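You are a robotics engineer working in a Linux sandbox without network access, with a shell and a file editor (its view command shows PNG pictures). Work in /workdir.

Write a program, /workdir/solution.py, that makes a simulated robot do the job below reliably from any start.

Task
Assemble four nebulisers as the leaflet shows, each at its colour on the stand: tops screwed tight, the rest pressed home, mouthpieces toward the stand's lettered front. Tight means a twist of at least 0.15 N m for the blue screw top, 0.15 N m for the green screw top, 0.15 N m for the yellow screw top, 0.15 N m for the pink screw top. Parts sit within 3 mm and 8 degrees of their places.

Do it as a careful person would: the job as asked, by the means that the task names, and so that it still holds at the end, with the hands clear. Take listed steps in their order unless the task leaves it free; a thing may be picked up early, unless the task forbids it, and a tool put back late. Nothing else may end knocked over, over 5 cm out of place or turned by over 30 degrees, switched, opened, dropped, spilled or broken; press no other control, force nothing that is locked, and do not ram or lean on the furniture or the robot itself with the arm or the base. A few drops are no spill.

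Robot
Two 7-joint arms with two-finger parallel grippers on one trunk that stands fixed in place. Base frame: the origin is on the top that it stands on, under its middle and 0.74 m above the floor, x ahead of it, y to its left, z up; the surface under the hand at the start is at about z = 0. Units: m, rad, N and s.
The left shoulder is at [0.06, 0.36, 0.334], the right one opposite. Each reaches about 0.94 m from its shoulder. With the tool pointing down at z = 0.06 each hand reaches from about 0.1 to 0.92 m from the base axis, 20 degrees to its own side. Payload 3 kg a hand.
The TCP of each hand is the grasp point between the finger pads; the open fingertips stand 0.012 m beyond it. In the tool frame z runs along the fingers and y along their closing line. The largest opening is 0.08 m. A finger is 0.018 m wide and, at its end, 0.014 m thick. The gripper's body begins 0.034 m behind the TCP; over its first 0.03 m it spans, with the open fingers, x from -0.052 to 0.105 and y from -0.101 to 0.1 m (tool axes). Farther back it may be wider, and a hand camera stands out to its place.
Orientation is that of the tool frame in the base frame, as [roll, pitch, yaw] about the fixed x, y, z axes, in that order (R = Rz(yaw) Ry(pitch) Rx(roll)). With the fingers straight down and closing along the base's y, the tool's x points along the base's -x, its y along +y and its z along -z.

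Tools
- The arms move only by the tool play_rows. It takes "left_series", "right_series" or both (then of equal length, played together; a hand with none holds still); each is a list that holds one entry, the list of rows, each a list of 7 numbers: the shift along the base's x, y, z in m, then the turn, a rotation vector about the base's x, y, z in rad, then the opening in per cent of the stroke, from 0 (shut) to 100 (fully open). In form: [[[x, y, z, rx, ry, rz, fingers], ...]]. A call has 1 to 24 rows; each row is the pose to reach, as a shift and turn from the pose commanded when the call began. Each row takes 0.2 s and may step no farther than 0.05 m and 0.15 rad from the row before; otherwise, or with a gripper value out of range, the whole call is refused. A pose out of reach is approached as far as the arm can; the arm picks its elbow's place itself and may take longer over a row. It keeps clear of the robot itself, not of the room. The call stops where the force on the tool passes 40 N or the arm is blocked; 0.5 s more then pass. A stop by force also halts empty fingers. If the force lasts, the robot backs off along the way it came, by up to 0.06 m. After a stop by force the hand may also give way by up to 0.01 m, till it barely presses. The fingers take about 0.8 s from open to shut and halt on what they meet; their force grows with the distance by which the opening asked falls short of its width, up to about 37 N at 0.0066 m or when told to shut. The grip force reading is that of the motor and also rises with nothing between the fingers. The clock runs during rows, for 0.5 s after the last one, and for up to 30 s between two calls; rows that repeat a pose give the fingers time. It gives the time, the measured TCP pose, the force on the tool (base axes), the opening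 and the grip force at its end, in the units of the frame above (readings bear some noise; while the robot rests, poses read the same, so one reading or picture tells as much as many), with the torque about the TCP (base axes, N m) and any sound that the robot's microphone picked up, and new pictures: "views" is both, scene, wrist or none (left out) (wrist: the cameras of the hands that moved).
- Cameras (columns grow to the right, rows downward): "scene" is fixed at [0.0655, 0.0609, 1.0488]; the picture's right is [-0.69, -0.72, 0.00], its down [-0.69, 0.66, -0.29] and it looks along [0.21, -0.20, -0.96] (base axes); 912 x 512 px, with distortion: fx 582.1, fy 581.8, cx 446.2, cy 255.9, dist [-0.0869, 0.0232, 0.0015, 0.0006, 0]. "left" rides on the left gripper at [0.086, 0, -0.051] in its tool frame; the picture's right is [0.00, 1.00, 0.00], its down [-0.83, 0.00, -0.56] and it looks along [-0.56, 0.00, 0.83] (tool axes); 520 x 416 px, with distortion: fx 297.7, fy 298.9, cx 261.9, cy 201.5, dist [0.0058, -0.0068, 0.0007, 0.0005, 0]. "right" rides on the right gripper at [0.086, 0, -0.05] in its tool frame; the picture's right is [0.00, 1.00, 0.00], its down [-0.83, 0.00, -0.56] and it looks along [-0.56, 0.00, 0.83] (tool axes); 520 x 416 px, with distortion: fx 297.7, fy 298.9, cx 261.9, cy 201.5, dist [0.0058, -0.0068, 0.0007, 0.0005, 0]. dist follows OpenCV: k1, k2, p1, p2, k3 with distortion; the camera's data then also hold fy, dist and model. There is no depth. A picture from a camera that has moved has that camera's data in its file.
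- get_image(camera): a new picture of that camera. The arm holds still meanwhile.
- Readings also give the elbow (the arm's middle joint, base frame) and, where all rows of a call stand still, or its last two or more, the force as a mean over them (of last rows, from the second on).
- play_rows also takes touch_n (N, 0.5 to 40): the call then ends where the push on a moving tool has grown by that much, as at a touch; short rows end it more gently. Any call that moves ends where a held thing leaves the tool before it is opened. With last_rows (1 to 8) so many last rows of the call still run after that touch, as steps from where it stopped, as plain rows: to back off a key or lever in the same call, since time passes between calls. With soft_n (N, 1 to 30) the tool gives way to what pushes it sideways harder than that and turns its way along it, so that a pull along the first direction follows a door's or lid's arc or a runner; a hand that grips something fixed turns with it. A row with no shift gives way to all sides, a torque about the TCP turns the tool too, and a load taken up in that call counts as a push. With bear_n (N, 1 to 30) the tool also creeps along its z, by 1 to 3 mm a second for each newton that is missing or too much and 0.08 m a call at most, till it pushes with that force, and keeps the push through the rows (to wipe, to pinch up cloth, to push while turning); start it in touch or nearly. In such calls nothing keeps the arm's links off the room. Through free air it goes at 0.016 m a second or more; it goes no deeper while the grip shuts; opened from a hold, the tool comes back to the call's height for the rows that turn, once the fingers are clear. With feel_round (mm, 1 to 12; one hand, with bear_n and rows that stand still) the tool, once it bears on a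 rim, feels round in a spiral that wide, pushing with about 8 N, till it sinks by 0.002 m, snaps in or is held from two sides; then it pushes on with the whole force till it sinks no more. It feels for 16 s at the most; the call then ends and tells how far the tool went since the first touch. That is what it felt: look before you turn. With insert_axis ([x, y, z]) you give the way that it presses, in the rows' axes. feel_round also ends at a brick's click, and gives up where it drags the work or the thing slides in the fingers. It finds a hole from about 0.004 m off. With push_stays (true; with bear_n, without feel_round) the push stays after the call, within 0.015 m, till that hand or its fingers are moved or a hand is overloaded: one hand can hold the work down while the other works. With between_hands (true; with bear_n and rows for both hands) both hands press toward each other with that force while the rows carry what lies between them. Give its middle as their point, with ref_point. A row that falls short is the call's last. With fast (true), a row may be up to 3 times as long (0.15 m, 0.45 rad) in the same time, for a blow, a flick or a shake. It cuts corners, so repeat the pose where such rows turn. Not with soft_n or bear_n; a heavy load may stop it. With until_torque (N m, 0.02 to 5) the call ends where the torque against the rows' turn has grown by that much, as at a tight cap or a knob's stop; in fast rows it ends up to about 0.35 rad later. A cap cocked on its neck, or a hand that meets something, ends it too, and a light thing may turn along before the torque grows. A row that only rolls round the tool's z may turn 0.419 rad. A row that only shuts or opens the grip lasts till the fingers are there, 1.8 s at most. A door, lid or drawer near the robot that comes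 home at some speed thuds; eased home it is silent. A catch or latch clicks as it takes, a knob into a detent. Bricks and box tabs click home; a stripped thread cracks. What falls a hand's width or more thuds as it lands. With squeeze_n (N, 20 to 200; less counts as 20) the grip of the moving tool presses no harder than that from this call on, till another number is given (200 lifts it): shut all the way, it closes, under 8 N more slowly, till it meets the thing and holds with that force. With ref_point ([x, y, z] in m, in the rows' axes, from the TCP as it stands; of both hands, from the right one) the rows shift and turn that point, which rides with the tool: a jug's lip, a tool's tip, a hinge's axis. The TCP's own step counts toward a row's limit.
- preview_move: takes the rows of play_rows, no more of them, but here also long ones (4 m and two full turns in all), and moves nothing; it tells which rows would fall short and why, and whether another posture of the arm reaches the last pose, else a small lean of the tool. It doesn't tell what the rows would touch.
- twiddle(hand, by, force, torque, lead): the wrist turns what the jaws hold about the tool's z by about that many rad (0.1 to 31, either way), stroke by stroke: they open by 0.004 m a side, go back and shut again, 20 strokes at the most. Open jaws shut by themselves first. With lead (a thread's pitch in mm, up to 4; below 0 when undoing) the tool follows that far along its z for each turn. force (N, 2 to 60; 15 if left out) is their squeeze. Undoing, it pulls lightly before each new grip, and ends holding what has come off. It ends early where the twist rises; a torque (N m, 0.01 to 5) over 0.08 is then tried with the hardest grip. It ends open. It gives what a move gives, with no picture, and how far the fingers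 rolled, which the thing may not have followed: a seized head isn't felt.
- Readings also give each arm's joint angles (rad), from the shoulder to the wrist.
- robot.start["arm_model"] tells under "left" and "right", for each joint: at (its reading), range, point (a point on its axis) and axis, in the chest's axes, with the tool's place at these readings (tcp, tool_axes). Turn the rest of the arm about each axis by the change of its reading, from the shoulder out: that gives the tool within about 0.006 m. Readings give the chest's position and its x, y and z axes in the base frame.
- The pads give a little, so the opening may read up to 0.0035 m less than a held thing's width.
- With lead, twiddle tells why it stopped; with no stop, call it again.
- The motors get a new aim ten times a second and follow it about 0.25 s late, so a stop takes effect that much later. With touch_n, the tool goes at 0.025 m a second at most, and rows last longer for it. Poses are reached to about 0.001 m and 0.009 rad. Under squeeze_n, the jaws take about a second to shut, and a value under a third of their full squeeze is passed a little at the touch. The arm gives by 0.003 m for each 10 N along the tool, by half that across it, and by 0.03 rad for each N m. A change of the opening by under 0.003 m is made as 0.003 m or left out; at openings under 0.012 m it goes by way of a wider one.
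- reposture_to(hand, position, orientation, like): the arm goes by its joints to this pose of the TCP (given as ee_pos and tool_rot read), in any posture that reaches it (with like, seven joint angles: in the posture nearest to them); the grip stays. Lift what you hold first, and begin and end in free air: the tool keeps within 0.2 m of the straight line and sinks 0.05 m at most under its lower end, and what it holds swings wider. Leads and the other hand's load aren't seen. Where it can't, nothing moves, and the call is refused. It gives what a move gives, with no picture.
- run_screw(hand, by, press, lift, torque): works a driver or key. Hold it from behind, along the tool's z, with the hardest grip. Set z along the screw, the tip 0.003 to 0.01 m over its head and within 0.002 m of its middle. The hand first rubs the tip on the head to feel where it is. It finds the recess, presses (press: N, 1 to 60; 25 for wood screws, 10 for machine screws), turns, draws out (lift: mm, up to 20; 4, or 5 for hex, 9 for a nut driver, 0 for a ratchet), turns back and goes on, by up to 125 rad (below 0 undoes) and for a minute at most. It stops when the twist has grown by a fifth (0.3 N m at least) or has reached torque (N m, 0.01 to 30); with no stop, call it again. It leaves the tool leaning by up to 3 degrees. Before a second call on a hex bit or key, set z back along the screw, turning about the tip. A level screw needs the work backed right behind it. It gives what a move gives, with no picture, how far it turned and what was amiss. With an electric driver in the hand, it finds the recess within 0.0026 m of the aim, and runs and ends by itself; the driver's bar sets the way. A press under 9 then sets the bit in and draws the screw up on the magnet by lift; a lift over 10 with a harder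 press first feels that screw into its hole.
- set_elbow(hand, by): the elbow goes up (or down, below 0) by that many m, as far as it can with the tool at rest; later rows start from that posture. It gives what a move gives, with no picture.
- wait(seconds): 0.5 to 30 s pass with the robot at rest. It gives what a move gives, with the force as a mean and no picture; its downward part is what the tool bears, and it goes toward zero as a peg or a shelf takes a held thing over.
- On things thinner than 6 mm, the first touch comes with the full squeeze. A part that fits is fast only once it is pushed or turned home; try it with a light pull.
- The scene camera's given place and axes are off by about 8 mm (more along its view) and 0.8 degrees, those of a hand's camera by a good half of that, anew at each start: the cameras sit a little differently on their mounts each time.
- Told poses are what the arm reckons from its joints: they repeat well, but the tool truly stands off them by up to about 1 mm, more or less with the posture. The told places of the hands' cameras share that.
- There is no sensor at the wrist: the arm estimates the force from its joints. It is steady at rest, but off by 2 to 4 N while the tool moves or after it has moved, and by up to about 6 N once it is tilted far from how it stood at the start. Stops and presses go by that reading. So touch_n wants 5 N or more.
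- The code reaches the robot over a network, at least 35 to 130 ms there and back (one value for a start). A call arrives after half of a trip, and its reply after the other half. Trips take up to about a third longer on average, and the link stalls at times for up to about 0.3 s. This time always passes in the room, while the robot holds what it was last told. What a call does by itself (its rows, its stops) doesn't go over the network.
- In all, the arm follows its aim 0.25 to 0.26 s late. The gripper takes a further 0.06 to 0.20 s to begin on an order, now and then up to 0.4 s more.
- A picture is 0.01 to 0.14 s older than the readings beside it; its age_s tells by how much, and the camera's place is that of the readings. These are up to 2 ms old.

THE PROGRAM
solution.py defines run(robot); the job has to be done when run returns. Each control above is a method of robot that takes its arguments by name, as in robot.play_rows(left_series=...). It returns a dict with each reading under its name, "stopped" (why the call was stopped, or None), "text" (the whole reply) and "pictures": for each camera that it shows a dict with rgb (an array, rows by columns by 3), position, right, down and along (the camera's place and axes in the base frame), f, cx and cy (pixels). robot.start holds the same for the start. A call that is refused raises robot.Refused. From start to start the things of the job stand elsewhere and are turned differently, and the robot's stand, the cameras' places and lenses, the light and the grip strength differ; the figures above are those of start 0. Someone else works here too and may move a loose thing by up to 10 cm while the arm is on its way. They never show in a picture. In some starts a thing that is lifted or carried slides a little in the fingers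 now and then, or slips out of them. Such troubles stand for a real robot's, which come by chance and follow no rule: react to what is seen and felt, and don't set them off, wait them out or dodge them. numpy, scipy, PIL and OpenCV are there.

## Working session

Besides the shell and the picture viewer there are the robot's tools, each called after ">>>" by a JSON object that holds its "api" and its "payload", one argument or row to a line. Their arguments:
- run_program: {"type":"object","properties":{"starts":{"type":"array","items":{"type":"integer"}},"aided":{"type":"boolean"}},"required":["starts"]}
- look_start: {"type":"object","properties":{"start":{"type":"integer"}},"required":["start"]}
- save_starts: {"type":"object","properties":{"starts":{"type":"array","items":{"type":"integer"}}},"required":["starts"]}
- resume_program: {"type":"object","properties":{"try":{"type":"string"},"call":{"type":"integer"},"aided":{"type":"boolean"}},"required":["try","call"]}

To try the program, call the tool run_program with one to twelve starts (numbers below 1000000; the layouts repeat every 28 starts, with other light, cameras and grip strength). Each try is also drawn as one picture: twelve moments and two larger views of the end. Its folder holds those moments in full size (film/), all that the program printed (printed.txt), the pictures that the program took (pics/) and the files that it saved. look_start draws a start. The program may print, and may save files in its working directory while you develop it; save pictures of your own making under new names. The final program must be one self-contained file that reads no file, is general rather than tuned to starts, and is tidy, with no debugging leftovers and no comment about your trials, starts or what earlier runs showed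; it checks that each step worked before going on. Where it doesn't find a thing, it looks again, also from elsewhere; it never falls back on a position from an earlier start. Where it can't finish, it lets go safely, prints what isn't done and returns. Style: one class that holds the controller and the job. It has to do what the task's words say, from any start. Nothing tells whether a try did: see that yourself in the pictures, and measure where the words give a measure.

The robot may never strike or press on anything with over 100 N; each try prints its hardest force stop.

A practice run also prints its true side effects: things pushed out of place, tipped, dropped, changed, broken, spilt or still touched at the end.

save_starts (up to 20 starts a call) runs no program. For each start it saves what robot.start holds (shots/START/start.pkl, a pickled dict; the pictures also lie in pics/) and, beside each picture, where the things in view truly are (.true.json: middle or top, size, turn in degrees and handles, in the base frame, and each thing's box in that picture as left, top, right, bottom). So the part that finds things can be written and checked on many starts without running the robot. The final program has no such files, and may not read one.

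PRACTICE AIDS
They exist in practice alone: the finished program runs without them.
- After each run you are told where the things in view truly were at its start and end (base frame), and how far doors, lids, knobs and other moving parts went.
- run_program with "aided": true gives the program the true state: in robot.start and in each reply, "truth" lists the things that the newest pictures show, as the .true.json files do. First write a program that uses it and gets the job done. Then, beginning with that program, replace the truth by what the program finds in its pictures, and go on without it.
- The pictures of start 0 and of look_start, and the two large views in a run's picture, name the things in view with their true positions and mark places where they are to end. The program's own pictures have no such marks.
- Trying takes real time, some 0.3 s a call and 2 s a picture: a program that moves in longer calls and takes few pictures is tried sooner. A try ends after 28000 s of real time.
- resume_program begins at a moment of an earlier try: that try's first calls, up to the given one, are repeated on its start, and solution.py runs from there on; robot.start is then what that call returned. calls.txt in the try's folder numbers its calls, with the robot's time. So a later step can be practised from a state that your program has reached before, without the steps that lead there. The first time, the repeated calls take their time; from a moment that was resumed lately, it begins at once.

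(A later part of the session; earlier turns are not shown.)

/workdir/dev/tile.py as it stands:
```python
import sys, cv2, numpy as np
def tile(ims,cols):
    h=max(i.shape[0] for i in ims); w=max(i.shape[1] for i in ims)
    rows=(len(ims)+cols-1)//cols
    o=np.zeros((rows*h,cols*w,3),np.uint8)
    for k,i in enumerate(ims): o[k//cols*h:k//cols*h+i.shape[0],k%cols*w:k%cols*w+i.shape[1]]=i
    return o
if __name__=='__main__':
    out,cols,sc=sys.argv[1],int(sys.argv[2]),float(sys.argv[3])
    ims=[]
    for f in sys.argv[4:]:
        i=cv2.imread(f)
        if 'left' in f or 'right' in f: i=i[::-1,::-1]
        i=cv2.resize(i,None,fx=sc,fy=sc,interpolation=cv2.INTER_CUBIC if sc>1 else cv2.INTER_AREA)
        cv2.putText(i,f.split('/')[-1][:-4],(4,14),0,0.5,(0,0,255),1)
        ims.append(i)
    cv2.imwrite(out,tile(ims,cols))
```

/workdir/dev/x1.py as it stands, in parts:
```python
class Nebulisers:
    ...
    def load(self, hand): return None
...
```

>>> {"api": "run_program", "payload": {
  "starts": [0,1,7,10,20,21],
  "aided": true
}}

```text
start 0: the program ran to its end; ended at 79 s after 57 calls; force stops 0; side effects: none; picture: runs/018_start0/film.png
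truly, at the start (base frame, m): nebuliser stand middle [0.236, -0.189, 0.017], turned 159.0 degrees; jet cone middle [0.28, -0.495, 0.023], turned -90.0 degrees; jet cone middle [0.268, 0.23, 0.023], turned -93.0 degrees; jet cone middle [0.355, -0.555, 0.023], turned -90.0 degrees; jet cone middle [0.335, 0.106, 0.023], turned -93.0 degrees; blue nebuliser cup middle [0.339, 0.166, 0.025], turned -93.0 degrees; blue screw top middle [0.414, 0.161, 0.024], turned -93.0 degrees; blue valve chamber middle [0.43, -0.375, 0.024], turned -90.0 degrees; blue mouthpiece middle [0.253, 0.111, 0.03], turned -93.0 degrees; green nebuliser cup middle [0.355, -0.435, 0.025], turned -90.0 degrees; green screw top middle [0.43, -0.495, 0.024], turned -90.0 degrees; green valve chamber middle [0.332, 0.046, 0.024], turned -93.0 degrees; green mouthpiece middle [0.273, -0.375, 0.03], turned -90.0 degrees; yellow nebuliser cup middle [0.41, 0.101, 0.025], turned -93.0 degrees; yellow screw top middle [0.264, 0.17, 0.024], turned -93.0 degrees; yellow valve chamber middle [0.355, -0.375, 0.024], turned -90.0 degrees
truly, at the end (base frame, m): nebuliser stand middle [0.236, -0.189, 0.017], turned 159.0 degrees; jet cone middle [0.28, -0.495, 0.023], turned -90.0 degrees; jet cone middle [0.268, 0.23, 0.023], turned -93.0 degrees; jet cone middle [0.355, -0.555, 0.023], turned -90.0 degrees; jet cone middle [0.335, 0.106, 0.023], turned -93.0 degrees; blue nebuliser cup middle [0.339, 0.166, 0.025], turned -93.0 degrees; blue screw top middle [0.414, 0.161, 0.024], turned -93.0 degrees; blue valve chamber middle [0.43, -0.375, 0.024], turned -90.0 degrees; blue mouthpiece middle [0.253, 0.111, 0.03], turned -93.0 degrees; green nebuliser cup middle [0.355, -0.435, 0.025], turned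 -90.0 degrees; green screw top middle [0.43, -0.495, 0.024], turned -90.0 degrees; green valve chamber middle [0.332, 0.046, 0.024], turned -93.0 degrees; green mouthpiece middle [0.273, -0.375, 0.03], turned -90.0 degrees; yellow nebuliser cup middle [0.41, 0.101, 0.025], turned -93.0 degrees; yellow screw top middle [0.264, 0.17, 0.024], turned -93.0 degrees; yellow valve chamber middle [0.355, -0.375, 0.024], turned -90.0 degrees
survey left 1 cost 0.3 True cpu 3.6 dt 4.3 [-0.24 -0.58 -0.22  2.75 -0.05  1.55  0.15] own 0.104
survey left 2 cost 0.2 True cpu 1.2 dt 1.7 [ 0.06 -0.09 -0.49  2.32  0.3   1.41  0.51] own 0.226
survey left 2 cost 0.2 True cpu 1.3 dt 1.9 [ 0.11 -0.2   0.05  2.48  0.62  1.18  0.87] own 0.186
survey left 0 cost 0.2 True cpu 1.1 dt 1.5 [ 0.43 -0.44  0.11  2.66  0.33  1.46  0.39] own 0.157
survey left 0 cost 0.3 True cpu 1.3 dt 2.1 [0.66 0.12 0.13 2.07 0.4  1.41 0.63] own 0.224
cal left 0 cost 0.7 True cpu 2.8 dt 4.1 [ 0.87  0.41  0.39  2.12 -0.25  0.66 -1.78] own 0.077
cal left 1 cost 0.5 True cpu 1.5 dt 2.2 [ 0.89  0.4   0.37  2.12 -0.24  0.66 -0.82] own 0.077
cal left 1 cost 0.5 True cpu 2.0 dt 3.0 [ 0.9   0.4   0.36  2.12 -0.23  0.66  0.75] own 0.072
cal left 0 cost 0.9 True cpu 4.2 dt 6.3 [ 0.74  0.43  0.52  2.11 -0.34  0.67 -3.29] own 0.077
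cal left 2 cost 1.1 False cpu 3.3 dt 4.1 [ 1.11  0.76  0.25  1.39 -0.22  1.57 -0.03] own 0.039
cal FAILED
cal left 2 cost 0.5 True cpu 1.9 dt 2.9 [ 0.69  0.27  0.51  2.57 -0.08 -0.19 -3.35] own 0.115
survey right 0 cost 0.2 True cpu 5.9 dt 7.7 [-0.5  -0.47  0.01  2.69 -0.27  1.47 -0.39] own 0.151
survey right 2 cost 0.2 True cpu 1.2 dt 1.7 [-0.3  -0.21  0.18  2.49 -0.55  1.18 -0.88] own 0.187
survey right 3 cost 0.1 True cpu 1.6 dt 2.4 [ 0.13 -0.25  0.43  2.5  -0.43  1.23 -0.82] own 0.193
survey right 1 cost 0.2 True cpu 1.8 dt 2.7 [ 0.31 -0.54  0.2   2.73  0.07  1.55 -0.09] own 0.111
survey right 11 cost 0.2 True cpu 1.5 dt 2.0 [ 0.32 -0.24  0.21  2.5   0.59  1.27  0.75] own 0.227
cal right 0 cost 3.8 True cpu 4.7 dt 6.0 [-0.66  0.27  1.61  2.71  2.57 -0.51  1.53] own 0.083
cal right 1 cost 3.4 True cpu 1.4 dt 2.2 [-0.66  0.27  1.61  2.71  2.56 -0.52  0.57] own 0.083
cal right 1 cost 3.5 True cpu 1.9 dt 2.9 [-0.66  0.28  1.61  2.71  2.56 -0.52 -1.  ] own 0.077
cal right 1 cost 3.5 True cpu 1.9 dt 3.0 [-0.66  0.28  1.62  2.71  2.55 -0.52 -2.56] own 0.077
cal right 2 cost 3.2 True cpu 2.2 dt 3.3 [-1.5   0.83  1.85  2.87  2.52 -0.45 -0.76] own 0.035
cal right 1 cost 0.6 False cpu 0.0 dt 0.0 [ 0.29 -0.15  0.47  2.71  0.09  1.11 -0.03] own 0.153
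cal right 0 cost 0.6 False cpu 0.1 dt 0.0 [ 0.29 -0.19  0.64  2.74 -0.05  1.08 -0.27] own 0.151
cal right 2 cost 0.7 True cpu 5.1 dt 7.1 [ 0.33 -0.33  0.78  2.85 -0.12  0.97 -0.57] own 0.110
nebuliser stand [0.236, -0.189, 0.017] [0.31, 0.08, 0.034] 159.0 0

start 1: the program ran to its end; ended at 74 s after 51 calls; force stops 0; side effects: none; picture: runs/018_start1/film.png
truly, at the start (base frame, m): nebuliser stand middle [0.277, 0.06, 0.017], turned -88.0 degrees; jet cone middle [0.193, -0.297, 0.019], turned -142.0 degrees; jet cone middle [0.28, 0.455, 0.023], turned -90.0 degrees; jet cone middle [0.355, -0.355, 0.023], turned -90.0 degrees; jet cone middle [0.355, 0.335, 0.023], turned -90.0 degrees; blue nebuliser cup middle [0.355, 0.395, 0.025], turned -90.0 degrees; blue screw top middle [0.43, 0.395, 0.024], turned -90.0 degrees; blue valve chamber middle [0.43, -0.175, 0.024], turned -90.0 degrees; blue mouthpiece middle [0.273, 0.335, 0.03], turned -90.0 degrees; green nebuliser cup middle [0.355, -0.235, 0.025], turned -90.0 degrees; green screw top middle [0.43, -0.295, 0.024], turned -90.0 degrees; green valve chamber middle [0.355, 0.275, 0.024], turned -90.0 degrees; green mouthpiece middle [0.268, -0.174, 0.017], turned 43.0 degrees; yellow nebuliser cup middle [0.43, 0.335, 0.025], turned -90.0 degrees; yellow screw top middle [0.28, 0.395, 0.024], turned -90.0 degrees; yellow valve chamber middle [0.355, -0.175, 0.024], turned -90.0 degrees
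truly, at the end (base frame, m): nebuliser stand middle [0.277, 0.06, 0.017], turned -88.0 degrees; jet cone middle [0.193, -0.297, 0.019], turned -142.0 degrees; jet cone middle [0.28, 0.455, 0.023], turned -90.0 degrees; jet cone middle [0.355, 0.335, 0.023], turned -90.0 degrees; blue nebuliser cup middle [0.355, 0.395, 0.025], turned -90.0 degrees; blue screw top middle [0.43, 0.395, 0.024], turned -90.0 degrees; blue valve chamber middle [0.43, -0.175, 0.024], turned -90.0 degrees; blue mouthpiece middle [0.273, 0.335, 0.03], turned -90.0 degrees; green valve chamber middle [0.355, 0.275, 0.024], turned -90.0 degrees; green mouthpiece middle [0.268, -0.174, 0.017], turned 43.0 degrees; yellow nebuliser cup middle [0.43, 0.335, 0.025], turned -90.0 degrees; yellow screw top middle [0.28, 0.395, 0.024], turned -90.0 degrees; yellow valve chamber middle [0.355, -0.175, 0.024], turned -90.0 degrees; pink valve chamber middle [0.28, 0.275, 0.024], turned -90.0 degrees; pink infant mask middle [0.43, 0.455, 0.027], turned -90.0 degrees; nebuliser leaflet middle [0.584, 0.081, 0.133], turned -91.0 degrees
survey left 0 cost 0.2 True cpu 3.8 dt 4.6 [-0.16 -0.59 -0.05  2.77 -0.14  1.55 -0.15] own 0.100
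survey left 10 cost 0.2 True cpu 1.1 dt 1.6 [ 0.08 -0.2   0.05  2.46 -0.47  1.3  -0.7 ] own 0.245
survey left 9 cost 0.2 True cpu 1.5 dt 2.2 [ 0.46 -0.04  0.3   2.27 -0.42  1.36 -0.63] own 0.227
survey left 10 cost 0.2 True cpu 1.5 dt 2.2 [ 0.46 -0.36  0.46  2.55  0.05  1.51 -0.21] own 0.160
survey left 0 cost 0.3 True cpu 1.4 dt 2.0 [0.66 0.12 0.13 2.07 0.4  1.41 0.63] own 0.224
cal left 0 cost 0.3 True cpu 1.5 dt 2.2 [ 0.71 -0.1   0.24  2.82  0.06  0.42 -0.33] own 0.136
cal left 1 cost 0.2 True cpu 1.4 dt 2.1 [ 0.68 -0.1   0.28  2.82  0.07  0.42  0.63] own 0.149
cal left 1 cost 0.6 True cpu 1.8 dt 2.6 [-0.28 -0.33  1.37  2.78  0.68  0.53  1.78] own 0.098
cal left 0 cost 0.7 True cpu 4.0 dt 5.8 [ 0.44 -0.11  0.53  2.82  0.14  0.42 -1.96] own 0.151
cal left 1 cost 0.5 True cpu 2.7 dt 3.9 [0.54 0.16 0.29 2.34 0.16 1.16 0.27] own 0.228
cal left 2 cost 0.4 True cpu 1.6 dt 2.2 [ 0.53 -0.13  0.69  2.73 -0.7   0.75 -0.82] own 0.113
survey right 0 cost 0.2 True cpu 4.5 dt 6.2 [-0.5  -0.47  0.01  2.69 -0.27  1.47 -0.39] own 0.151
survey right 2 cost 0.2 True cpu 1.0 dt 1.5 [-0.3  -0.21  0.18  2.49 -0.55  1.18 -0.88] own 0.187
survey right 3 cost 0.1 True cpu 1.1 dt 1.6 [ 0.13 -0.25  0.43  2.5  -0.43  1.23 -0.82] own 0.193
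survey right 1 cost 0.2 True cpu 1.3 dt 1.8 [ 0.31 -0.54  0.2   2.73  0.07  1.55 -0.09] own 0.111
survey right 11 cost 0.2 True cpu 1.3 dt 2.0 [ 0.32 -0.24  0.21  2.5   0.59  1.27  0.75] own 0.227
cal right 1 cost 0.8 True cpu 4.1 dt 6.1 [ 0.53  0.17  0.54  2.49 -0.18  0.51 -3.23] own 0.147
cal right 0 cost 0.8 True cpu 4.3 dt 6.3 [ 0.58  0.16  0.49  2.49 -0.16  0.51  0.87] own 0.136
cal right 1 cost 0.3 True cpu 1.4 dt 2.1 [ 0.56  0.17  0.52  2.49 -0.17  0.51 -0.09] own 0.147
cal right 1 cost 0.4 True cpu 1.9 dt 3.0 [ 0.54  0.17  0.53  2.49 -0.17  0.51 -1.66] own 0.149
cal right 1 cost 0.6 True cpu 2.8 dt 4.2 [0.34 0.19 0.53 2.38 0.61 0.83 0.87] own 0.229
cal right 1 cost 0.6 True cpu 1.9 dt 3.0 [ 0.86  0.18  0.46  2.37 -0.81  0.92 -0.76] own 0.082
nebuliser stand [0.277, 0.06, 0.017] [0.31, 0.08, 0.034] -88.0 0

start 7: the program ran to its end; ended at 66 s after 51 calls; force stops 0; side effects: none; picture: runs/018_start7/film.png
truly, at the start (base frame, m): nebuliser stand middle [0.275, -0.05, 0.017], turned -90.0 degrees; jet cone middle [0.114, -0.463, 0.019], turned -170.0 degrees; jet cone middle [0.263, 0.37, 0.023], turned -88.0 degrees; jet cone middle [0.355, -0.455, 0.023], turned -90.0 degrees; jet cone middle [0.342, 0.252, 0.023], turned -88.0 degrees; blue nebuliser cup middle [0.34, 0.312, 0.025], turned -88.0 degrees; blue screw top middle [0.415, 0.315, 0.024], turned -88.0 degrees; blue valve chamber middle [0.43, -0.275, 0.024], turned -90.0 degrees; blue mouthpiece middle [0.259, 0.249, 0.03], turned -88.0 degrees; green nebuliser cup middle [0.355, -0.335, 0.025], turned -90.0 degrees; green screw top middle [0.43, -0.395, 0.024], turned -90.0 degrees; green valve chamber middle [0.344, 0.192, 0.024], turned -88.0 degrees;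 green mouthpiece middle [0.273, -0.275, 0.03], turned -90.0 degrees; yellow nebuliser cup middle [0.417, 0.255, 0.025], turned -88.0 degrees; yellow screw top middle [0.265, 0.31, 0.024], turned -88.0 degrees; yellow valve chamber middle [0.355, -0.275, 0.024], turned -90.0 degrees
truly, at the end (base frame, m): nebuliser stand middle [0.275, -0.05, 0.017], turned -90.0 degrees; jet cone middle [0.114, -0.463, 0.019], turned -170.0 degrees; jet cone middle [0.355, -0.455, 0.023], turned -90.0 degrees; jet cone middle [0.342, 0.252, 0.023], turned -88.0 degrees; blue nebuliser cup middle [0.34, 0.312, 0.025], turned -88.0 degrees; blue screw top middle [0.415, 0.315, 0.024], turned -88.0 degrees; blue valve chamber middle [0.43, -0.275, 0.024], turned -90.0 degrees; green nebuliser cup middle [0.355, -0.335, 0.025], turned -90.0 degrees; green screw top middle [0.43, -0.395, 0.024], turned -90.0 degrees; green valve chamber middle [0.344, 0.192, 0.024], turned -88.0 degrees; green mouthpiece middle [0.273, -0.275, 0.03], turned -90.0 degrees; yellow nebuliser cup middle [0.417, 0.255, 0.025], turned -88.0 degrees; yellow valve chamber middle [0.355, -0.275, 0.024], turned -90.0 degrees; yellow infant mask middle [0.43, -0.455, 0.027], turned -90.0 degrees; pink nebuliser cup middle [0.194, -0.393, 0.021], turned 123.0 degrees; pink screw top middle [0.28, -0.335, 0.024], turned -90.0 degrees
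survey left 0 cost 0.2 True cpu 3.5 dt 4.1 [-0.16 -0.59 -0.05  2.77 -0.14  1.55 -0.15] own 0.100
survey left 10 cost 0.2 True cpu 1.1 dt 1.6 [ 0.08 -0.2   0.05  2.46 -0.47  1.3  -0.7 ] own 0.245
survey left 9 cost 0.2 True cpu 1.2 dt 1.6 [ 0.46 -0.04  0.3   2.27 -0.42  1.36 -0.63] own 0.227
survey left 10 cost 0.2 True cpu 1.0 dt 1.5 [ 0.46 -0.36  0.46  2.55  0.05  1.51 -0.21] own 0.160
survey left 0 cost 0.3 True cpu 1.4 dt 1.9 [0.66 0.12 0.13 2.07 0.4  1.41 0.63] own 0.224
cal left 0 cost 0.3 True cpu 1.5 dt 2.1 [ 0.61  0.14  0.46  2.52 -0.13  0.5  -0.09] own 0.143
cal left 1 cost 0.3 True cpu 1.4 dt 2.1 [ 0.64  0.13  0.43  2.52 -0.12  0.5   0.87] own 0.133
cal left 0 cost 0.8 True cpu 4.4 dt 6.3 [ 0.57  0.14  0.5   2.52 -0.14  0.5  -3.23] own 0.143
cal left 1 cost 0.3 True cpu 1.4 dt 2.2 [ 0.6   0.14  0.47  2.52 -0.13  0.5  -2.26] own 0.176
cal left 0 cost 0.7 True cpu 3.4 dt 4.7 [0.62 0.27 0.27 2.2  0.4  1.07 0.63] own 0.221
cal left 2 cost 0.6 True cpu 1.9 dt 2.7 [ 1.02  0.16  0.3   2.39 -0.76  0.91 -0.76] own 0.089
survey right 0 cost 0.2 True cpu 4.9 dt 6.4 [-0.5  -0.47  0.01  2.69 -0.27  1.47 -0.39] own 0.151
survey right 2 cost 0.2 True cpu 1.0 dt 1.5 [-0.3  -0.21  0.18  2.49 -0.55  1.18 -0.88] own 0.187
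survey right 3 cost 0.1 True cpu 1.2 dt 1.8 [ 0.13 -0.25  0.43  2.5  -0.43  1.23 -0.82] own 0.193
survey right 1 cost 0.2 True cpu 1.2 dt 1.7 [ 0.31 -0.54  0.2   2.73  0.07  1.55 -0.09] own 0.111
survey right 11 cost 0.2 True cpu 1.3 dt 2.0 [ 0.32 -0.24  0.21  2.5   0.59  1.27  0.75] own 0.227
cal right 0 cost 0.6 True cpu 1.9 dt 2.8 [-0.31 -0.31  1.41  2.76  0.65  0.52  1.78] own 0.125
cal right 1 cost 0.3 True cpu 1.2 dt 1.7 [ 0.15 -0.12  0.86  2.8   0.22  0.43  1.11] own 0.133
cal right 1 cost 0.3 True cpu 1.8 dt 2.8 [ 0.42 -0.09  0.57  2.8   0.12  0.42 -0.39] own 0.133
cal right 1 cost 0.3 True cpu 2.0 dt 3.0 [ 0.44 -0.09  0.55  2.8   0.12  0.42 -1.96] own 0.146
cal right 2 cost 0.5 True cpu 2.5 dt 3.8 [0.56 0.18 0.29 2.32 0.14 1.17 0.27] own 0.226
cal right 1 cost 0.4 True cpu 1.6 dt 2.2 [ 0.56 -0.11  0.68  2.71 -0.72  0.75 -0.82] own 0.092
nebuliser stand [0.275, -0.05, 0.017] [0.31, 0.08, 0.034] -90.0 0

start 10: the program ran to its end; ended at 77 s after 50 calls; force stops 0; side effects: none; picture: runs/018_start10/film.png
truly, at the start (base frame, m): nebuliser stand middle [0.282, 0.053, 0.017], turned -89.0 degrees; jet cone middle [0.178, -0.317, 0.019], turned -8.0 degrees; jet cone middle [0.262, 0.449, 0.023], turned -88.0 degrees; jet cone middle [0.355, -0.355, 0.023], turned -90.0 degrees; jet cone middle [0.341, 0.331, 0.023], turned -88.0 degrees; blue nebuliser cup middle [0.339, 0.391, 0.025], turned -88.0 degrees; blue screw top middle [0.414, 0.393, 0.024], turned -88.0 degrees; blue valve chamber middle [0.43, -0.175, 0.024], turned -90.0 degrees; blue mouthpiece middle [0.259, 0.328, 0.03], turned -88.0 degrees; green nebuliser cup middle [0.355, -0.235, 0.025], turned -90.0 degrees; green screw top middle [0.43, -0.295, 0.024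], turned -90.0 degrees; green valve chamber middle [0.343, 0.271, 0.024], turned -88.0 degrees; green mouthpiece middle [0.265, -0.157, 0.017], turned -75.0 degrees; yellow nebuliser cup middle [0.416, 0.333, 0.025], turned -88.0 degrees; yellow screw top middle [0.264, 0.389, 0.024], turned -88.0 degrees; yellow valve chamber middle [0.355, -0.175, 0.024], turned -90.0 degrees
truly, at the end (base frame, m): nebuliser stand middle [0.282, 0.053, 0.017], turned -89.0 degrees; jet cone middle [0.178, -0.317, 0.019], turned -8.0 degrees; jet cone middle [0.262, 0.449, 0.023], turned -88.0 degrees; jet cone middle [0.341, 0.331, 0.023], turned -88.0 degrees; blue nebuliser cup middle [0.339, 0.391, 0.025], turned -88.0 degrees; blue screw top middle [0.414, 0.393, 0.024], turned -88.0 degrees; blue mouthpiece middle [0.259, 0.328, 0.03], turned -88.0 degrees; green valve chamber middle [0.343, 0.271, 0.024], turned -88.0 degrees; green mouthpiece middle [0.265, -0.157, 0.017], turned -75.0 degrees; yellow nebuliser cup middle [0.416, 0.333, 0.025], turned -88.0 degrees; yellow screw top middle [0.264, 0.389, 0.024], turned -88.0 degrees; yellow valve chamber middle [0.355, -0.175, 0.024], turned -90.0 degrees; pink valve chamber middle [0.268, 0.269, 0.024], turned -88.0 degrees; pink infant mask middle [0.412, 0.453, 0.027], turned -88.0 degrees; nebuliser leaflet middle [0.58, 0.05, 0.133], turned -90.0 degrees; washed parts tray middle [0.34, 0.361, 0.007], turned -88.0 degrees
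survey left 0 cost 0.1 True cpu 3.8 dt 4.6 [-0.16 -0.59 -0.05  2.77 -0.14  1.55 -0.15] own 0.100
survey left 10 cost 0.2 True cpu 1.5 dt 1.9 [ 0.08 -0.2   0.05  2.46 -0.47  1.3  -0.7 ] own 0.245
survey left 9 cost 0.2 True cpu 1.5 dt 2.3 [ 0.46 -0.04  0.3   2.27 -0.42  1.36 -0.63] own 0.227
survey left 10 cost 0.2 True cpu 1.6 dt 2.4 [ 0.46 -0.36  0.46  2.55  0.05  1.51 -0.21] own 0.160
survey left 0 cost 0.3 True cpu 1.4 dt 2.2 [0.66 0.12 0.13 2.07 0.4  1.41 0.63] own 0.224
cal left 0 cost 0.3 True cpu 1.7 dt 2.4 [ 0.39 -0.09  0.58  2.79  0.12  0.43 -0.39] own 0.139
cal left 1 cost 0.2 True cpu 1.6 dt 2.4 [ 0.35 -0.09  0.62  2.79  0.13  0.43  0.57] own 0.151
cal left 1 cost 0.6 True cpu 1.8 dt 2.6 [-0.34 -0.31  1.42  2.76  0.65  0.52  1.78] own 0.106
cal left 0 cost 0.7 True cpu 4.5 dt 6.0 [ 0.41 -0.09  0.56  2.79  0.11  0.43 -1.96] own 0.157
cal left 1 cost 0.5 True cpu 2.7 dt 4.0 [0.54 0.19 0.29 2.31 0.14 1.17 0.27] own 0.228
cal left 2 cost 0.4 True cpu 1.6 dt 2.4 [ 0.53 -0.11  0.68  2.71 -0.73  0.75 -0.82] own 0.117
survey right 0 cost 0.2 True cpu 4.1 dt 5.8 [-0.5  -0.47  0.01  2.69 -0.27  1.47 -0.39] own 0.151
survey right 2 cost 0.2 True cpu 1.6 dt 2.4 [-0.3  -0.21  0.18  2.49 -0.55  1.18 -0.88] own 0.187
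survey right 3 cost 0.1 True cpu 1.7 dt 2.5 [ 0.13 -0.25  0.43  2.5  -0.43  1.23 -0.82] own 0.193
survey right 1 cost 0.2 True cpu 1.7 dt 2.0 [ 0.31 -0.54  0.2   2.73  0.07  1.55 -0.09] own 0.111
survey right 11 cost 0.2 True cpu 1.5 dt 2.1 [ 0.32 -0.24  0.21  2.5   0.59  1.27  0.75] own 0.227
cal right 1 cost 0.8 True cpu 4.3 dt 6.4 [ 0.49  0.16  0.56  2.5  -0.18  0.51 -3.23] own 0.149
cal right 0 cost 0.8 True cpu 4.4 dt 6.5 [ 0.55  0.16  0.51  2.5  -0.16  0.51  0.87] own 0.139
cal right 1 cost 0.3 True cpu 1.4 dt 2.2 [ 0.52  0.16  0.53  2.5  -0.16  0.51 -0.09] own 0.149
cal right 1 cost 0.4 True cpu 2.1 dt 3.1 [ 0.51  0.16  0.55  2.5  -0.17  0.51 -1.66] own 0.153
cal right 1 cost 0.6 True cpu 2.8 dt 4.4 [0.28 0.19 0.57 2.39 0.6  0.83 0.87] own 0.233
cal right 1 cost 0.6 True cpu 2.1 dt 3.2 [ 0.86  0.17  0.44  2.38 -0.8   0.92 -0.76] own 0.085
nebuliser stand [0.282, 0.053, 0.017] [0.31, 0.08, 0.034] -89.0 0

start 20: the program ran to its end; ended at 71 s after 50 calls; force stops 0; side effects: none; picture: runs/018_start20/film.png
truly, at the start (base frame, m): nebuliser stand middle [0.286, -0.01, 0.017], turned -167.0 degrees; jet cone middle [0.263, -0.121, 0.019], turned 43.0 degrees; jet cone middle [0.355, -0.355, 0.023], turned -90.0 degrees; jet cone middle [0.332, 0.285, 0.023], turned -95.0 degrees; blue nebuliser cup middle [0.337, 0.344, 0.025], turned -95.0 degrees; blue screw top middle [0.412, 0.338, 0.024], turned -95.0 degrees; blue valve chamber middle [0.43, -0.175, 0.024], turned -90.0 degrees; green nebuliser cup middle [0.355, -0.235, 0.025], turned -90.0 degrees; green screw top middle [0.43, -0.295, 0.024], turned -90.0 degrees; green valve chamber middle [0.327, 0.225, 0.024], turned -95.0 degrees; green mouthpiece middle [0.273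, -0.175, 0.03], turned -90.0 degrees; yellow nebuliser cup middle [0.407, 0.278, 0.025], turned -95.0 degrees; yellow valve chamber middle [0.355, -0.175, 0.024], turned -90.0 degrees; yellow infant mask middle [0.43, -0.355, 0.027], turned -90.0 degrees; pink nebuliser cup middle [0.172, -0.312, 0.021], turned -66.0 degrees; pink screw top middle [0.28, -0.235, 0.024], turned -90.0 degrees
truly, at the end (base frame, m): nebuliser stand middle [0.286, -0.01, 0.017], turned -167.0 degrees; jet cone middle [0.263, -0.121, 0.019], turned 43.0 degrees; jet cone middle [0.355, -0.355, 0.023], turned -90.0 degrees; jet cone middle [0.332, 0.285, 0.023], turned -95.0 degrees; blue nebuliser cup middle [0.337, 0.344, 0.025], turned -95.0 degrees; blue screw top middle [0.412, 0.338, 0.024], turned -95.0 degrees; blue valve chamber middle [0.43, -0.175, 0.024], turned -90.0 degrees; green nebuliser cup middle [0.355, -0.235, 0.025], turned -90.0 degrees; green screw top middle [0.43, -0.295, 0.024], turned -90.0 degrees; green valve chamber middle [0.327, 0.225, 0.024], turned -95.0 degrees; green mouthpiece middle [0.273, -0.175, 0.03], turned -90.0 degrees; yellow nebuliser cup middle [0.407, 0.278, 0.025], turned -95.0 degrees; yellow valve chamber middle [0.355, -0.175, 0.024], turned -90.0 degrees; yellow infant mask middle [0.43, -0.355, 0.027], turned -90.0 degrees; pink nebuliser cup middle [0.172, -0.312, 0.021], turned -66.0 degrees; pink screw top middle [0.28, -0.235, 0.024], turned -90.0 degrees
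survey left 0 cost 0.2 True cpu 3.3 dt 3.8 [-0.16 -0.59 -0.05  2.77 -0.14  1.55 -0.15] own 0.100
survey left 10 cost 0.2 True cpu 1.1 dt 1.5 [ 0.08 -0.2   0.05  2.46 -0.47  1.3  -0.7 ] own 0.245
survey left 9 cost 0.2 True cpu 1.3 dt 1.6 [ 0.46 -0.04  0.3   2.27 -0.42  1.36 -0.63] own 0.227
survey left 10 cost 0.2 True cpu 1.0 dt 1.4 [ 0.46 -0.36  0.46  2.55  0.05  1.51 -0.21] own 0.160
survey left 0 cost 0.3 True cpu 1.4 dt 2.0 [0.66 0.12 0.13 2.07 0.4  1.41 0.63] own 0.224
cal left 0 cost 0.5 True cpu 2.6 dt 3.7 [ 0.46  0.06  0.55  2.62 -0.07  0.47 -1.54] own 0.175
cal left 1 cost 0.3 True cpu 1.5 dt 2.1 [ 0.51  0.06  0.5   2.62 -0.07  0.47 -0.57] own 0.138
cal left 1 cost 0.3 True cpu 2.1 dt 2.9 [ 0.55  0.06  0.46  2.62 -0.06  0.47  0.99] own 0.137
cal left 0 cost 0.7 True cpu 4.7 dt 6.3 [ 0.42  0.07  0.59  2.62 -0.08  0.47 -3.11] own 0.151
cal left 1 cost 0.7 True cpu 3.2 dt 4.5 [ 0.73  0.29  0.48  2.2  -0.47  1.2  -0.33] own 0.098
cal left 1 cost 0.8 True cpu 2.4 dt 3.4 [-0.16 -0.18  1.09  2.73  1.41  0.58  0.99] own 0.080
survey right 0 cost 0.2 True cpu 4.3 dt 6.0 [-0.5  -0.47  0.01  2.69 -0.27  1.47 -0.39] own 0.151
survey right 2 cost 0.2 True cpu 1.1 dt 1.6 [-0.3  -0.21  0.18  2.49 -0.55  1.18 -0.88] own 0.187
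survey right 3 cost 0.1 True cpu 1.3 dt 1.7 [ 0.13 -0.25  0.43  2.5  -0.43  1.23 -0.82] own 0.193
survey right 1 cost 0.2 True cpu 1.4 dt 1.8 [ 0.31 -0.54  0.2   2.73  0.07  1.55 -0.09] own 0.111
survey right 11 cost 0.2 True cpu 1.4 dt 2.0 [ 0.32 -0.24  0.21  2.5   0.59  1.27  0.75] own 0.227
cal right 1 cost 0.7 True cpu 3.3 dt 4.5 [-0.13  0.03  1.12  2.68 -0.07  0.45 -2.02] own 0.155
cal right 1 cost 0.6 True cpu 1.8 dt 2.5 [-0.51  0.19  1.44  2.66 -0.41  0.49 -3.35] own 0.138
cal right 0 cost 0.7 True cpu 4.1 dt 6.0 [-0.03  0.03  1.02  2.68 -0.06  0.45  0.51] own 0.154
cal right 1 cost 0.3 True cpu 1.3 dt 2.1 [-0.1   0.03  1.08  2.68 -0.06  0.45 -0.45] own 0.138
cal right 2 cost 0.6 True cpu 1.7 dt 2.5 [-0.42 -0.08  1.19  2.64  0.98  0.78  0.81] own 0.178
cal right 1 cost 0.5 True cpu 1.8 dt 2.5 [ 0.54  0.33  0.54  2.14 -0.28  1.28 -0.03] own 0.167
nebuliser stand [0.286, -0.01, 0.017] [0.31, 0.08, 0.034] -167.0 0

start 21: the program ran to its end; ended at 79 s after 51 calls; force stops 0; side effects: none; picture: runs/018_start21/film.png
truly, at the start (base frame, m): nebuliser stand middle [0.287, 0.044, 0.017], turned -110.0 degrees; jet cone middle [0.189, -0.367, 0.019], turned 60.0 degrees; jet cone middle [0.265, 0.45, 0.023], turned -92.0 degrees; jet cone middle [0.355, -0.355, 0.023], turned -90.0 degrees; jet cone middle [0.336, 0.328, 0.023], turned -92.0 degrees; blue nebuliser cup middle [0.338, 0.387, 0.025], turned -92.0 degrees; blue screw top middle [0.412, 0.385, 0.024], turned -92.0 degrees; blue valve chamber middle [0.43, -0.175, 0.024], turned -90.0 degrees; blue mouthpiece middle [0.253, 0.33, 0.03], turned -92.0 degrees; green nebuliser cup middle [0.355, -0.235, 0.025], turned -90.0 degrees; green screw top middle [0.43, -0.295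, 0.024], turned -90.0 degrees; green valve chamber middle [0.334, 0.268, 0.024], turned -92.0 degrees; green mouthpiece middle [0.273, -0.175, 0.03], turned -90.0 degrees; yellow nebuliser cup middle [0.41, 0.325, 0.025], turned -92.0 degrees; yellow screw top middle [0.263, 0.39, 0.024], turned -92.0 degrees; yellow valve chamber middle [0.355, -0.175, 0.024], turned -90.0 degrees
truly, at the end (base frame, m): nebuliser stand middle [0.287, 0.044, 0.017], turned -110.0 degrees; jet cone middle [0.265, 0.45, 0.023], turned -92.0 degrees; jet cone middle [0.336, 0.328, 0.023], turned -92.0 degrees; blue nebuliser cup middle [0.338, 0.387, 0.025], turned -92.0 degrees; blue screw top middle [0.412, 0.385, 0.024], turned -92.0 degrees; blue mouthpiece middle [0.253, 0.33, 0.03], turned -92.0 degrees; green valve chamber middle [0.334, 0.268, 0.024], turned -92.0 degrees; green mouthpiece middle [0.273, -0.175, 0.03], turned -90.0 degrees; yellow nebuliser cup middle [0.41, 0.325, 0.025], turned -92.0 degrees; yellow screw top middle [0.263, 0.39, 0.024], turned -92.0 degrees; pink nebuliser cup middle [0.195, -0.317, 0.021], turned 7.0 degrees; pink screw top middle [0.262, -0.235, 0.024], turned 119.0 degrees; pink valve chamber middle [0.259, 0.27, 0.024], turned -92.0 degrees; pink infant mask middle [0.414, 0.445, 0.027], turned -92.0 degrees; nebuliser leaflet middle [0.583, 0.116, 0.133], turned -92.0 degrees; washed parts tray middle [0.337, 0.358, 0.007], turned -92.0 degrees
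survey left 0 cost 0.1 True cpu 3.8 dt 4.6 [-0.16 -0.59 -0.05  2.77 -0.14  1.55 -0.15] own 0.100
survey left 10 cost 0.2 True cpu 1.8 dt 2.4 [ 0.08 -0.2   0.05  2.46 -0.47  1.3  -0.7 ] own 0.245
survey left 9 cost 0.2 True cpu 1.6 dt 2.4 [ 0.46 -0.04  0.3   2.27 -0.42  1.36 -0.63] own 0.227
survey left 10 cost 0.2 True cpu 1.5 dt 2.3 [ 0.46 -0.36  0.46  2.55  0.05  1.51 -0.21] own 0.160
survey left 0 cost 0.3 True cpu 1.4 dt 2.2 [0.66 0.12 0.13 2.07 0.4  1.41 0.63] own 0.224
cal left 0 cost 0.4 True cpu 2.1 dt 2.8 [ 0.7  -0.05  0.26  2.76  0.03  0.43 -0.7 ] own 0.144
cal left 1 cost 0.2 True cpu 1.6 dt 2.3 [ 0.63 -0.05  0.33  2.76  0.04  0.43  0.27] own 0.164
cal left 1 cost 0.4 True cpu 2.0 dt 3.0 [ 0.14 -0.07  0.84  2.76  0.13  0.43  1.78] own 0.153
cal left 0 cost 0.7 True cpu 4.4 dt 6.4 [ 0.74 -0.05  0.21  2.76  0.03  0.43 -2.26] own 0.173
cal left 0 cost 0.6 True cpu 3.0 dt 4.5 [0.59 0.19 0.22 2.3  0.21 1.16 0.33] own 0.228
cal left 2 cost 0.5 True cpu 1.9 dt 2.8 [ 0.52 -0.19  0.64  2.82 -0.94  0.52 -1.  ] own 0.102
survey right 0 cost 0.2 True cpu 4.0 dt 5.5 [-0.5  -0.47  0.01  2.69 -0.27  1.47 -0.39] own 0.151
survey right 2 cost 0.2 True cpu 1.3 dt 1.9 [-0.3  -0.21  0.18  2.49 -0.55  1.18 -0.88] own 0.187
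survey right 3 cost 0.1 True cpu 1.2 dt 1.7 [ 0.13 -0.25  0.43  2.5  -0.43  1.23 -0.82] own 0.193
survey right 1 cost 0.2 True cpu 1.3 dt 2.0 [ 0.31 -0.54  0.2   2.73  0.07  1.55 -0.09] own 0.111
survey right 11 cost 0.2 True cpu 1.4 dt 2.1 [ 0.32 -0.24  0.21  2.5   0.59  1.27  0.75] own 0.227
cal right 1 cost 0.7 True cpu 4.0 dt 6.0 [ 0.63  0.13  0.41  2.52 -0.11  0.5  -2.92] own 0.155
cal right 0 cost 0.8 True cpu 4.2 dt 6.5 [ 0.71  0.13  0.34  2.52 -0.09  0.5   1.17] own 0.144
cal right 1 cost 0.3 True cpu 1.4 dt 2.2 [ 0.67  0.13  0.37  2.52 -0.1   0.5   0.21] own 0.155
cal right 1 cost 0.4 True cpu 2.0 dt 3.0 [ 0.4   0.15  0.64  2.52 -0.19  0.5  -1.3 ] own 0.158
cal right 0 cost 0.5 True cpu 2.5 dt 3.8 [0.28 0.22 0.56 2.34 0.51 0.9  0.81] own 0.241
cal right 1 cost 0.6 True cpu 1.9 dt 2.9 [ 0.86  0.26  0.42  2.25 -0.64  1.08 -0.57] own 0.065
nebuliser stand [0.287, 0.044, 0.017] [0.31, 0.08, 0.034] -110.0 0
```

```bash
cd /workdir; ls runs | tail -7
```

```text
017_start1
018_start0
018_start1
018_start10
018_start20
018_start21
018_start7
```

```bash
cd /workdir && python dev/tile.py dev/a.png 4 0.85 $(ls runs/018_start0/pics/*left.png | sed -n 2,7p) $(ls runs/018_start0/pics/*right.png | sed -n 2,7p); python - <<'EOF'
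import pickle
for S in (0,1,7,10,20,21):
    log,T=pickle.load(open(f'runs/018_start{S}/log.pkl','rb'))
    print(S,len(T),[ (t['name'],t['centre'],t['size'],t['yaw']) for t in T.values() if not any(k in t['name'] for k in ('cup', 'cone', 'top', 'valve', 'mouth', 'mask','stand'))])
EOF
```

```text
0 16 []
1 16 []
7 16 []
10 16 []
20 19 []
21 16 []
```

View /workdir/dev/a.png

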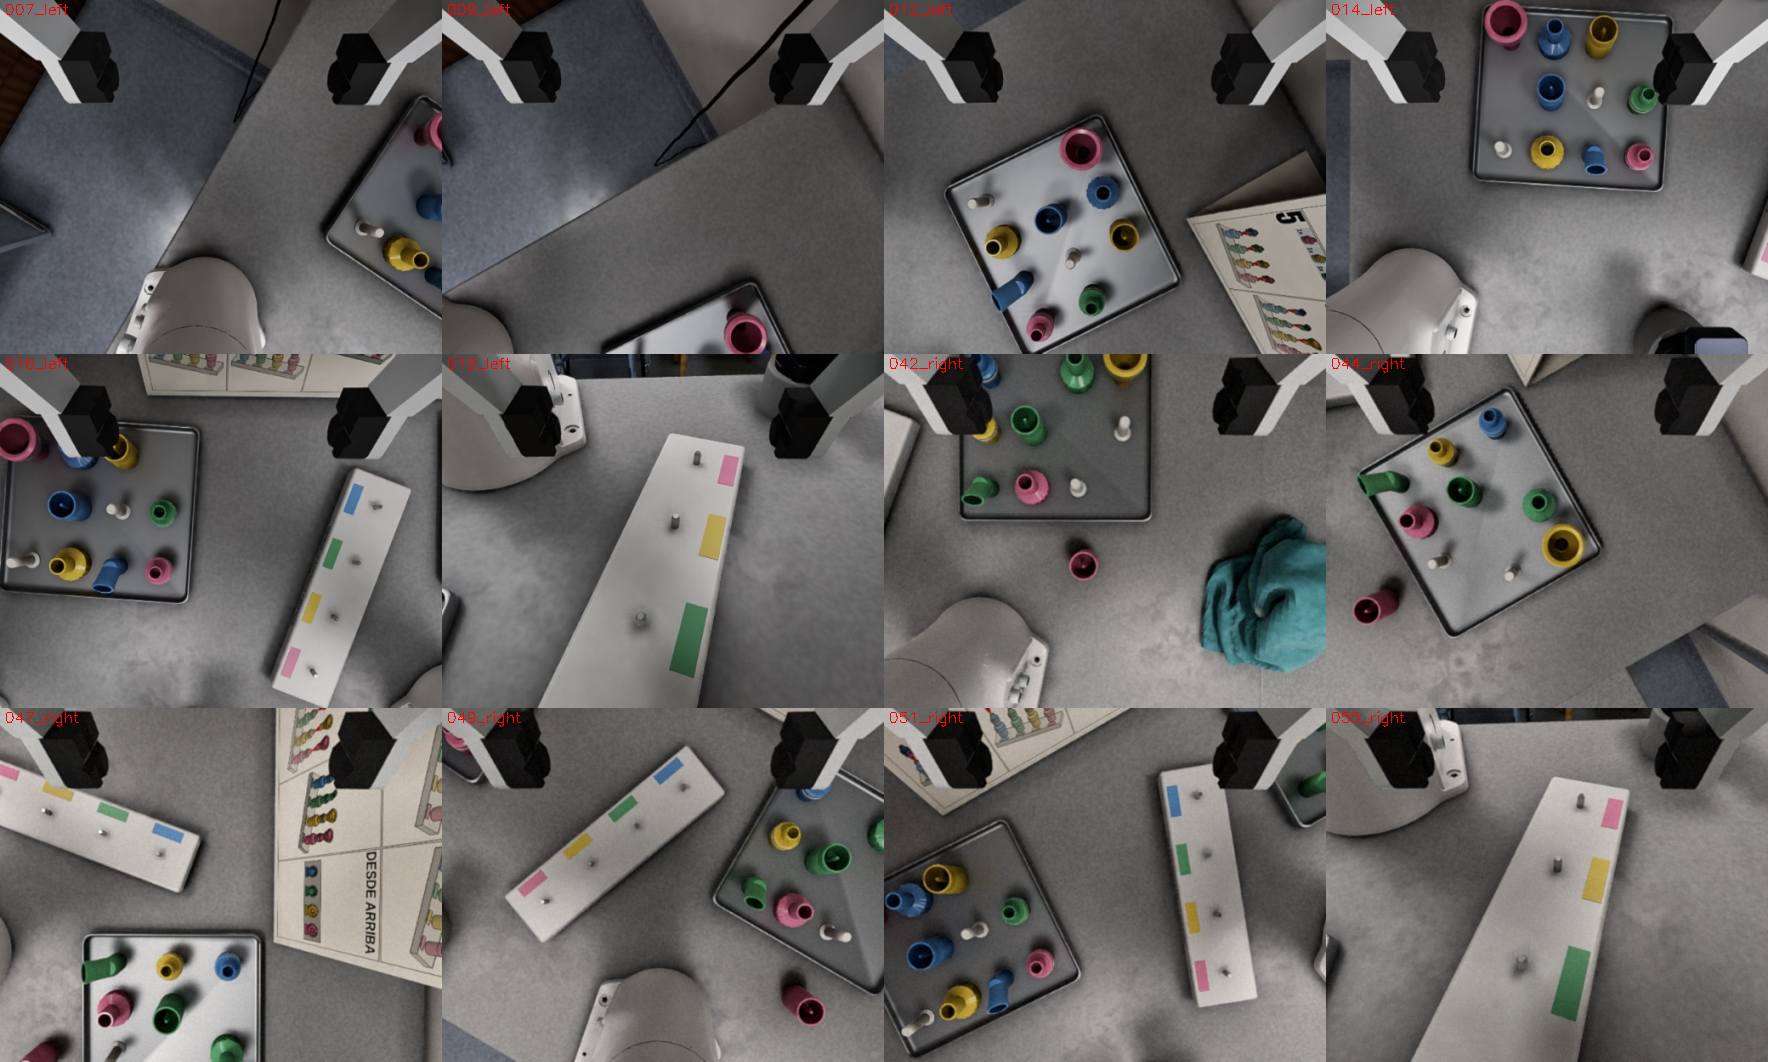

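```bash
cd /workdir && python - <<'EOF'
import pickle,numpy as np,cv2
np.set_printoptions(precision=2,suppress=True,linewidth=200)
import matplotlib
EOF
python - <<'EOF'
import pickle,numpy as np,cv2
np.set_printoptions(precision=2,suppress=True,linewidth=200)
out=[]
for S in (0,1,7,10,20,21):
    log,T=pickle.load(open(f'runs/018_start{S}/log.pkl','rb'))
    row=[]
    for h in ('left','right'):
        ims=[r['pictures'][h]['rgb'].astype(np.float32) for t,hh,r in log if hh==h]
        g=[]
        for im in ims:
            px=im[:290:4,::4].reshape(-1,3); m=px.mean(1); ok=(np.ptp(px,axis=1)<0.25*m)&(m>50)
            g.append([*np.median(px[ok]/m[ok,None],0),np.median(m)])
        g=np.array(g); print(S,h,np.median(g,0),g.std(0),'finger',[int(np.percentile(im[310:400,20:120].mean(2),90)) for im in ims[:8]])
        px=np.vstack([cv2.GaussianBlur(im,(0,0),0.8)[:290].reshape(-1,3)/np.median(g,0)[:3] for im in ims])
        a=px[:,0]-(px[:,1]+px[:,2])/2; b=(px[:,1]-px[:,2])*0.866; hue=np.degrees(np.arctan2(b,a))%360; sat=np.hypot(a,b)/(px.max(1)+15)
        H=np.histogram2d(sat,hue,bins=(50,180),range=((0,1),(0,360)))[0]
        row.append(cv2.resize(np.clip(np.log1p(H)*32,0,255).astype(np.uint8)[::-1],(720,150),interpolation=cv2.INTER_NEAREST))
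    out.append(np.hstack(row))
im=cv2.cvtColor(np.vstack(out),cv2.COLOR_GRAY2BGR)
for x in range(0,1440,60): cv2.line(im,(x,0),(x,900),(0,0,120),1); cv2.putText(im,str(x%720//2),(x+2,10),0,0.35,(0,255,0))
for y in range(0,900,30): cv2.line(im,(0,y),(1440,y),(120,0,0) if y%150 else (0,255,255),1)
cv2.imwrite('dev/a.png',im)
EOF
```

```text
0 left [  1.01   1.     0.99 103.83] [ 0.    0.    0.01 15.84] finger [180, 173, 183, 216, 169, 113, 170, 120]
0 right [  1.02   1.     0.98 107.  ] [0.   0.   0.   9.35] finger [188, 179, 187, 184, 173, 115, 142, 137]
1 left [  1.03   1.     0.97 130.  ] [ 0.01  0.    0.01 21.66] finger [198, 195, 164, 174, 188, 150, 140, 167]
1 right [  0.98   1.01   1.01 145.33] [ 0.    0.    0.01 18.94] finger [242, 207, 180, 225, 214, 148, 178, 145]
7 left [  1.01   1.01   0.98 111.67] [ 0.    0.    0.01 16.94] finger [204, 168, 172, 189, 201, 138, 124, 115]
7 right [  1.01   1.01   0.98 127.  ] [ 0.    0.    0.01 14.32] finger [238, 213, 201, 230, 203, 161, 151, 168]
10 left [  1.     1.01   0.99 109.67] [ 0.    0.    0.01 19.7 ] finger [199, 192, 161, 157, 183, 140, 124, 148]
10 right [  0.99   0.99   1.02 128.17] [ 0.    0.    0.   18.55] finger [207, 182, 158, 197, 172, 166, 155, 132]
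20 left [  1.05   1.01   0.94 129.33] [ 0.    0.    0.   11.76] finger [247, 177, 233, 191, 221, 184, 202, 164]
20 right [  1.04   1.03   0.93 128.33] [ 0.    0.    0.   12.02] finger [239, 209, 181, 195, 180, 138, 173, 178]
21 left [  1.     1.01   0.98 153.67] [ 0.    0.    0.01 25.74] finger [239, 183, 202, 206, 230, 184, 160, 171]
21 right [  1.     1.01   0.99 139.33] [ 0.    0.    0.   12.15] finger [228, 182, 172, 207, 206, 129, 196, 158]Traceback (most recent call last):
  File "<stdin>", line 3, in <module>
ModuleNotFoundError: No module named 'matplotlib'
```

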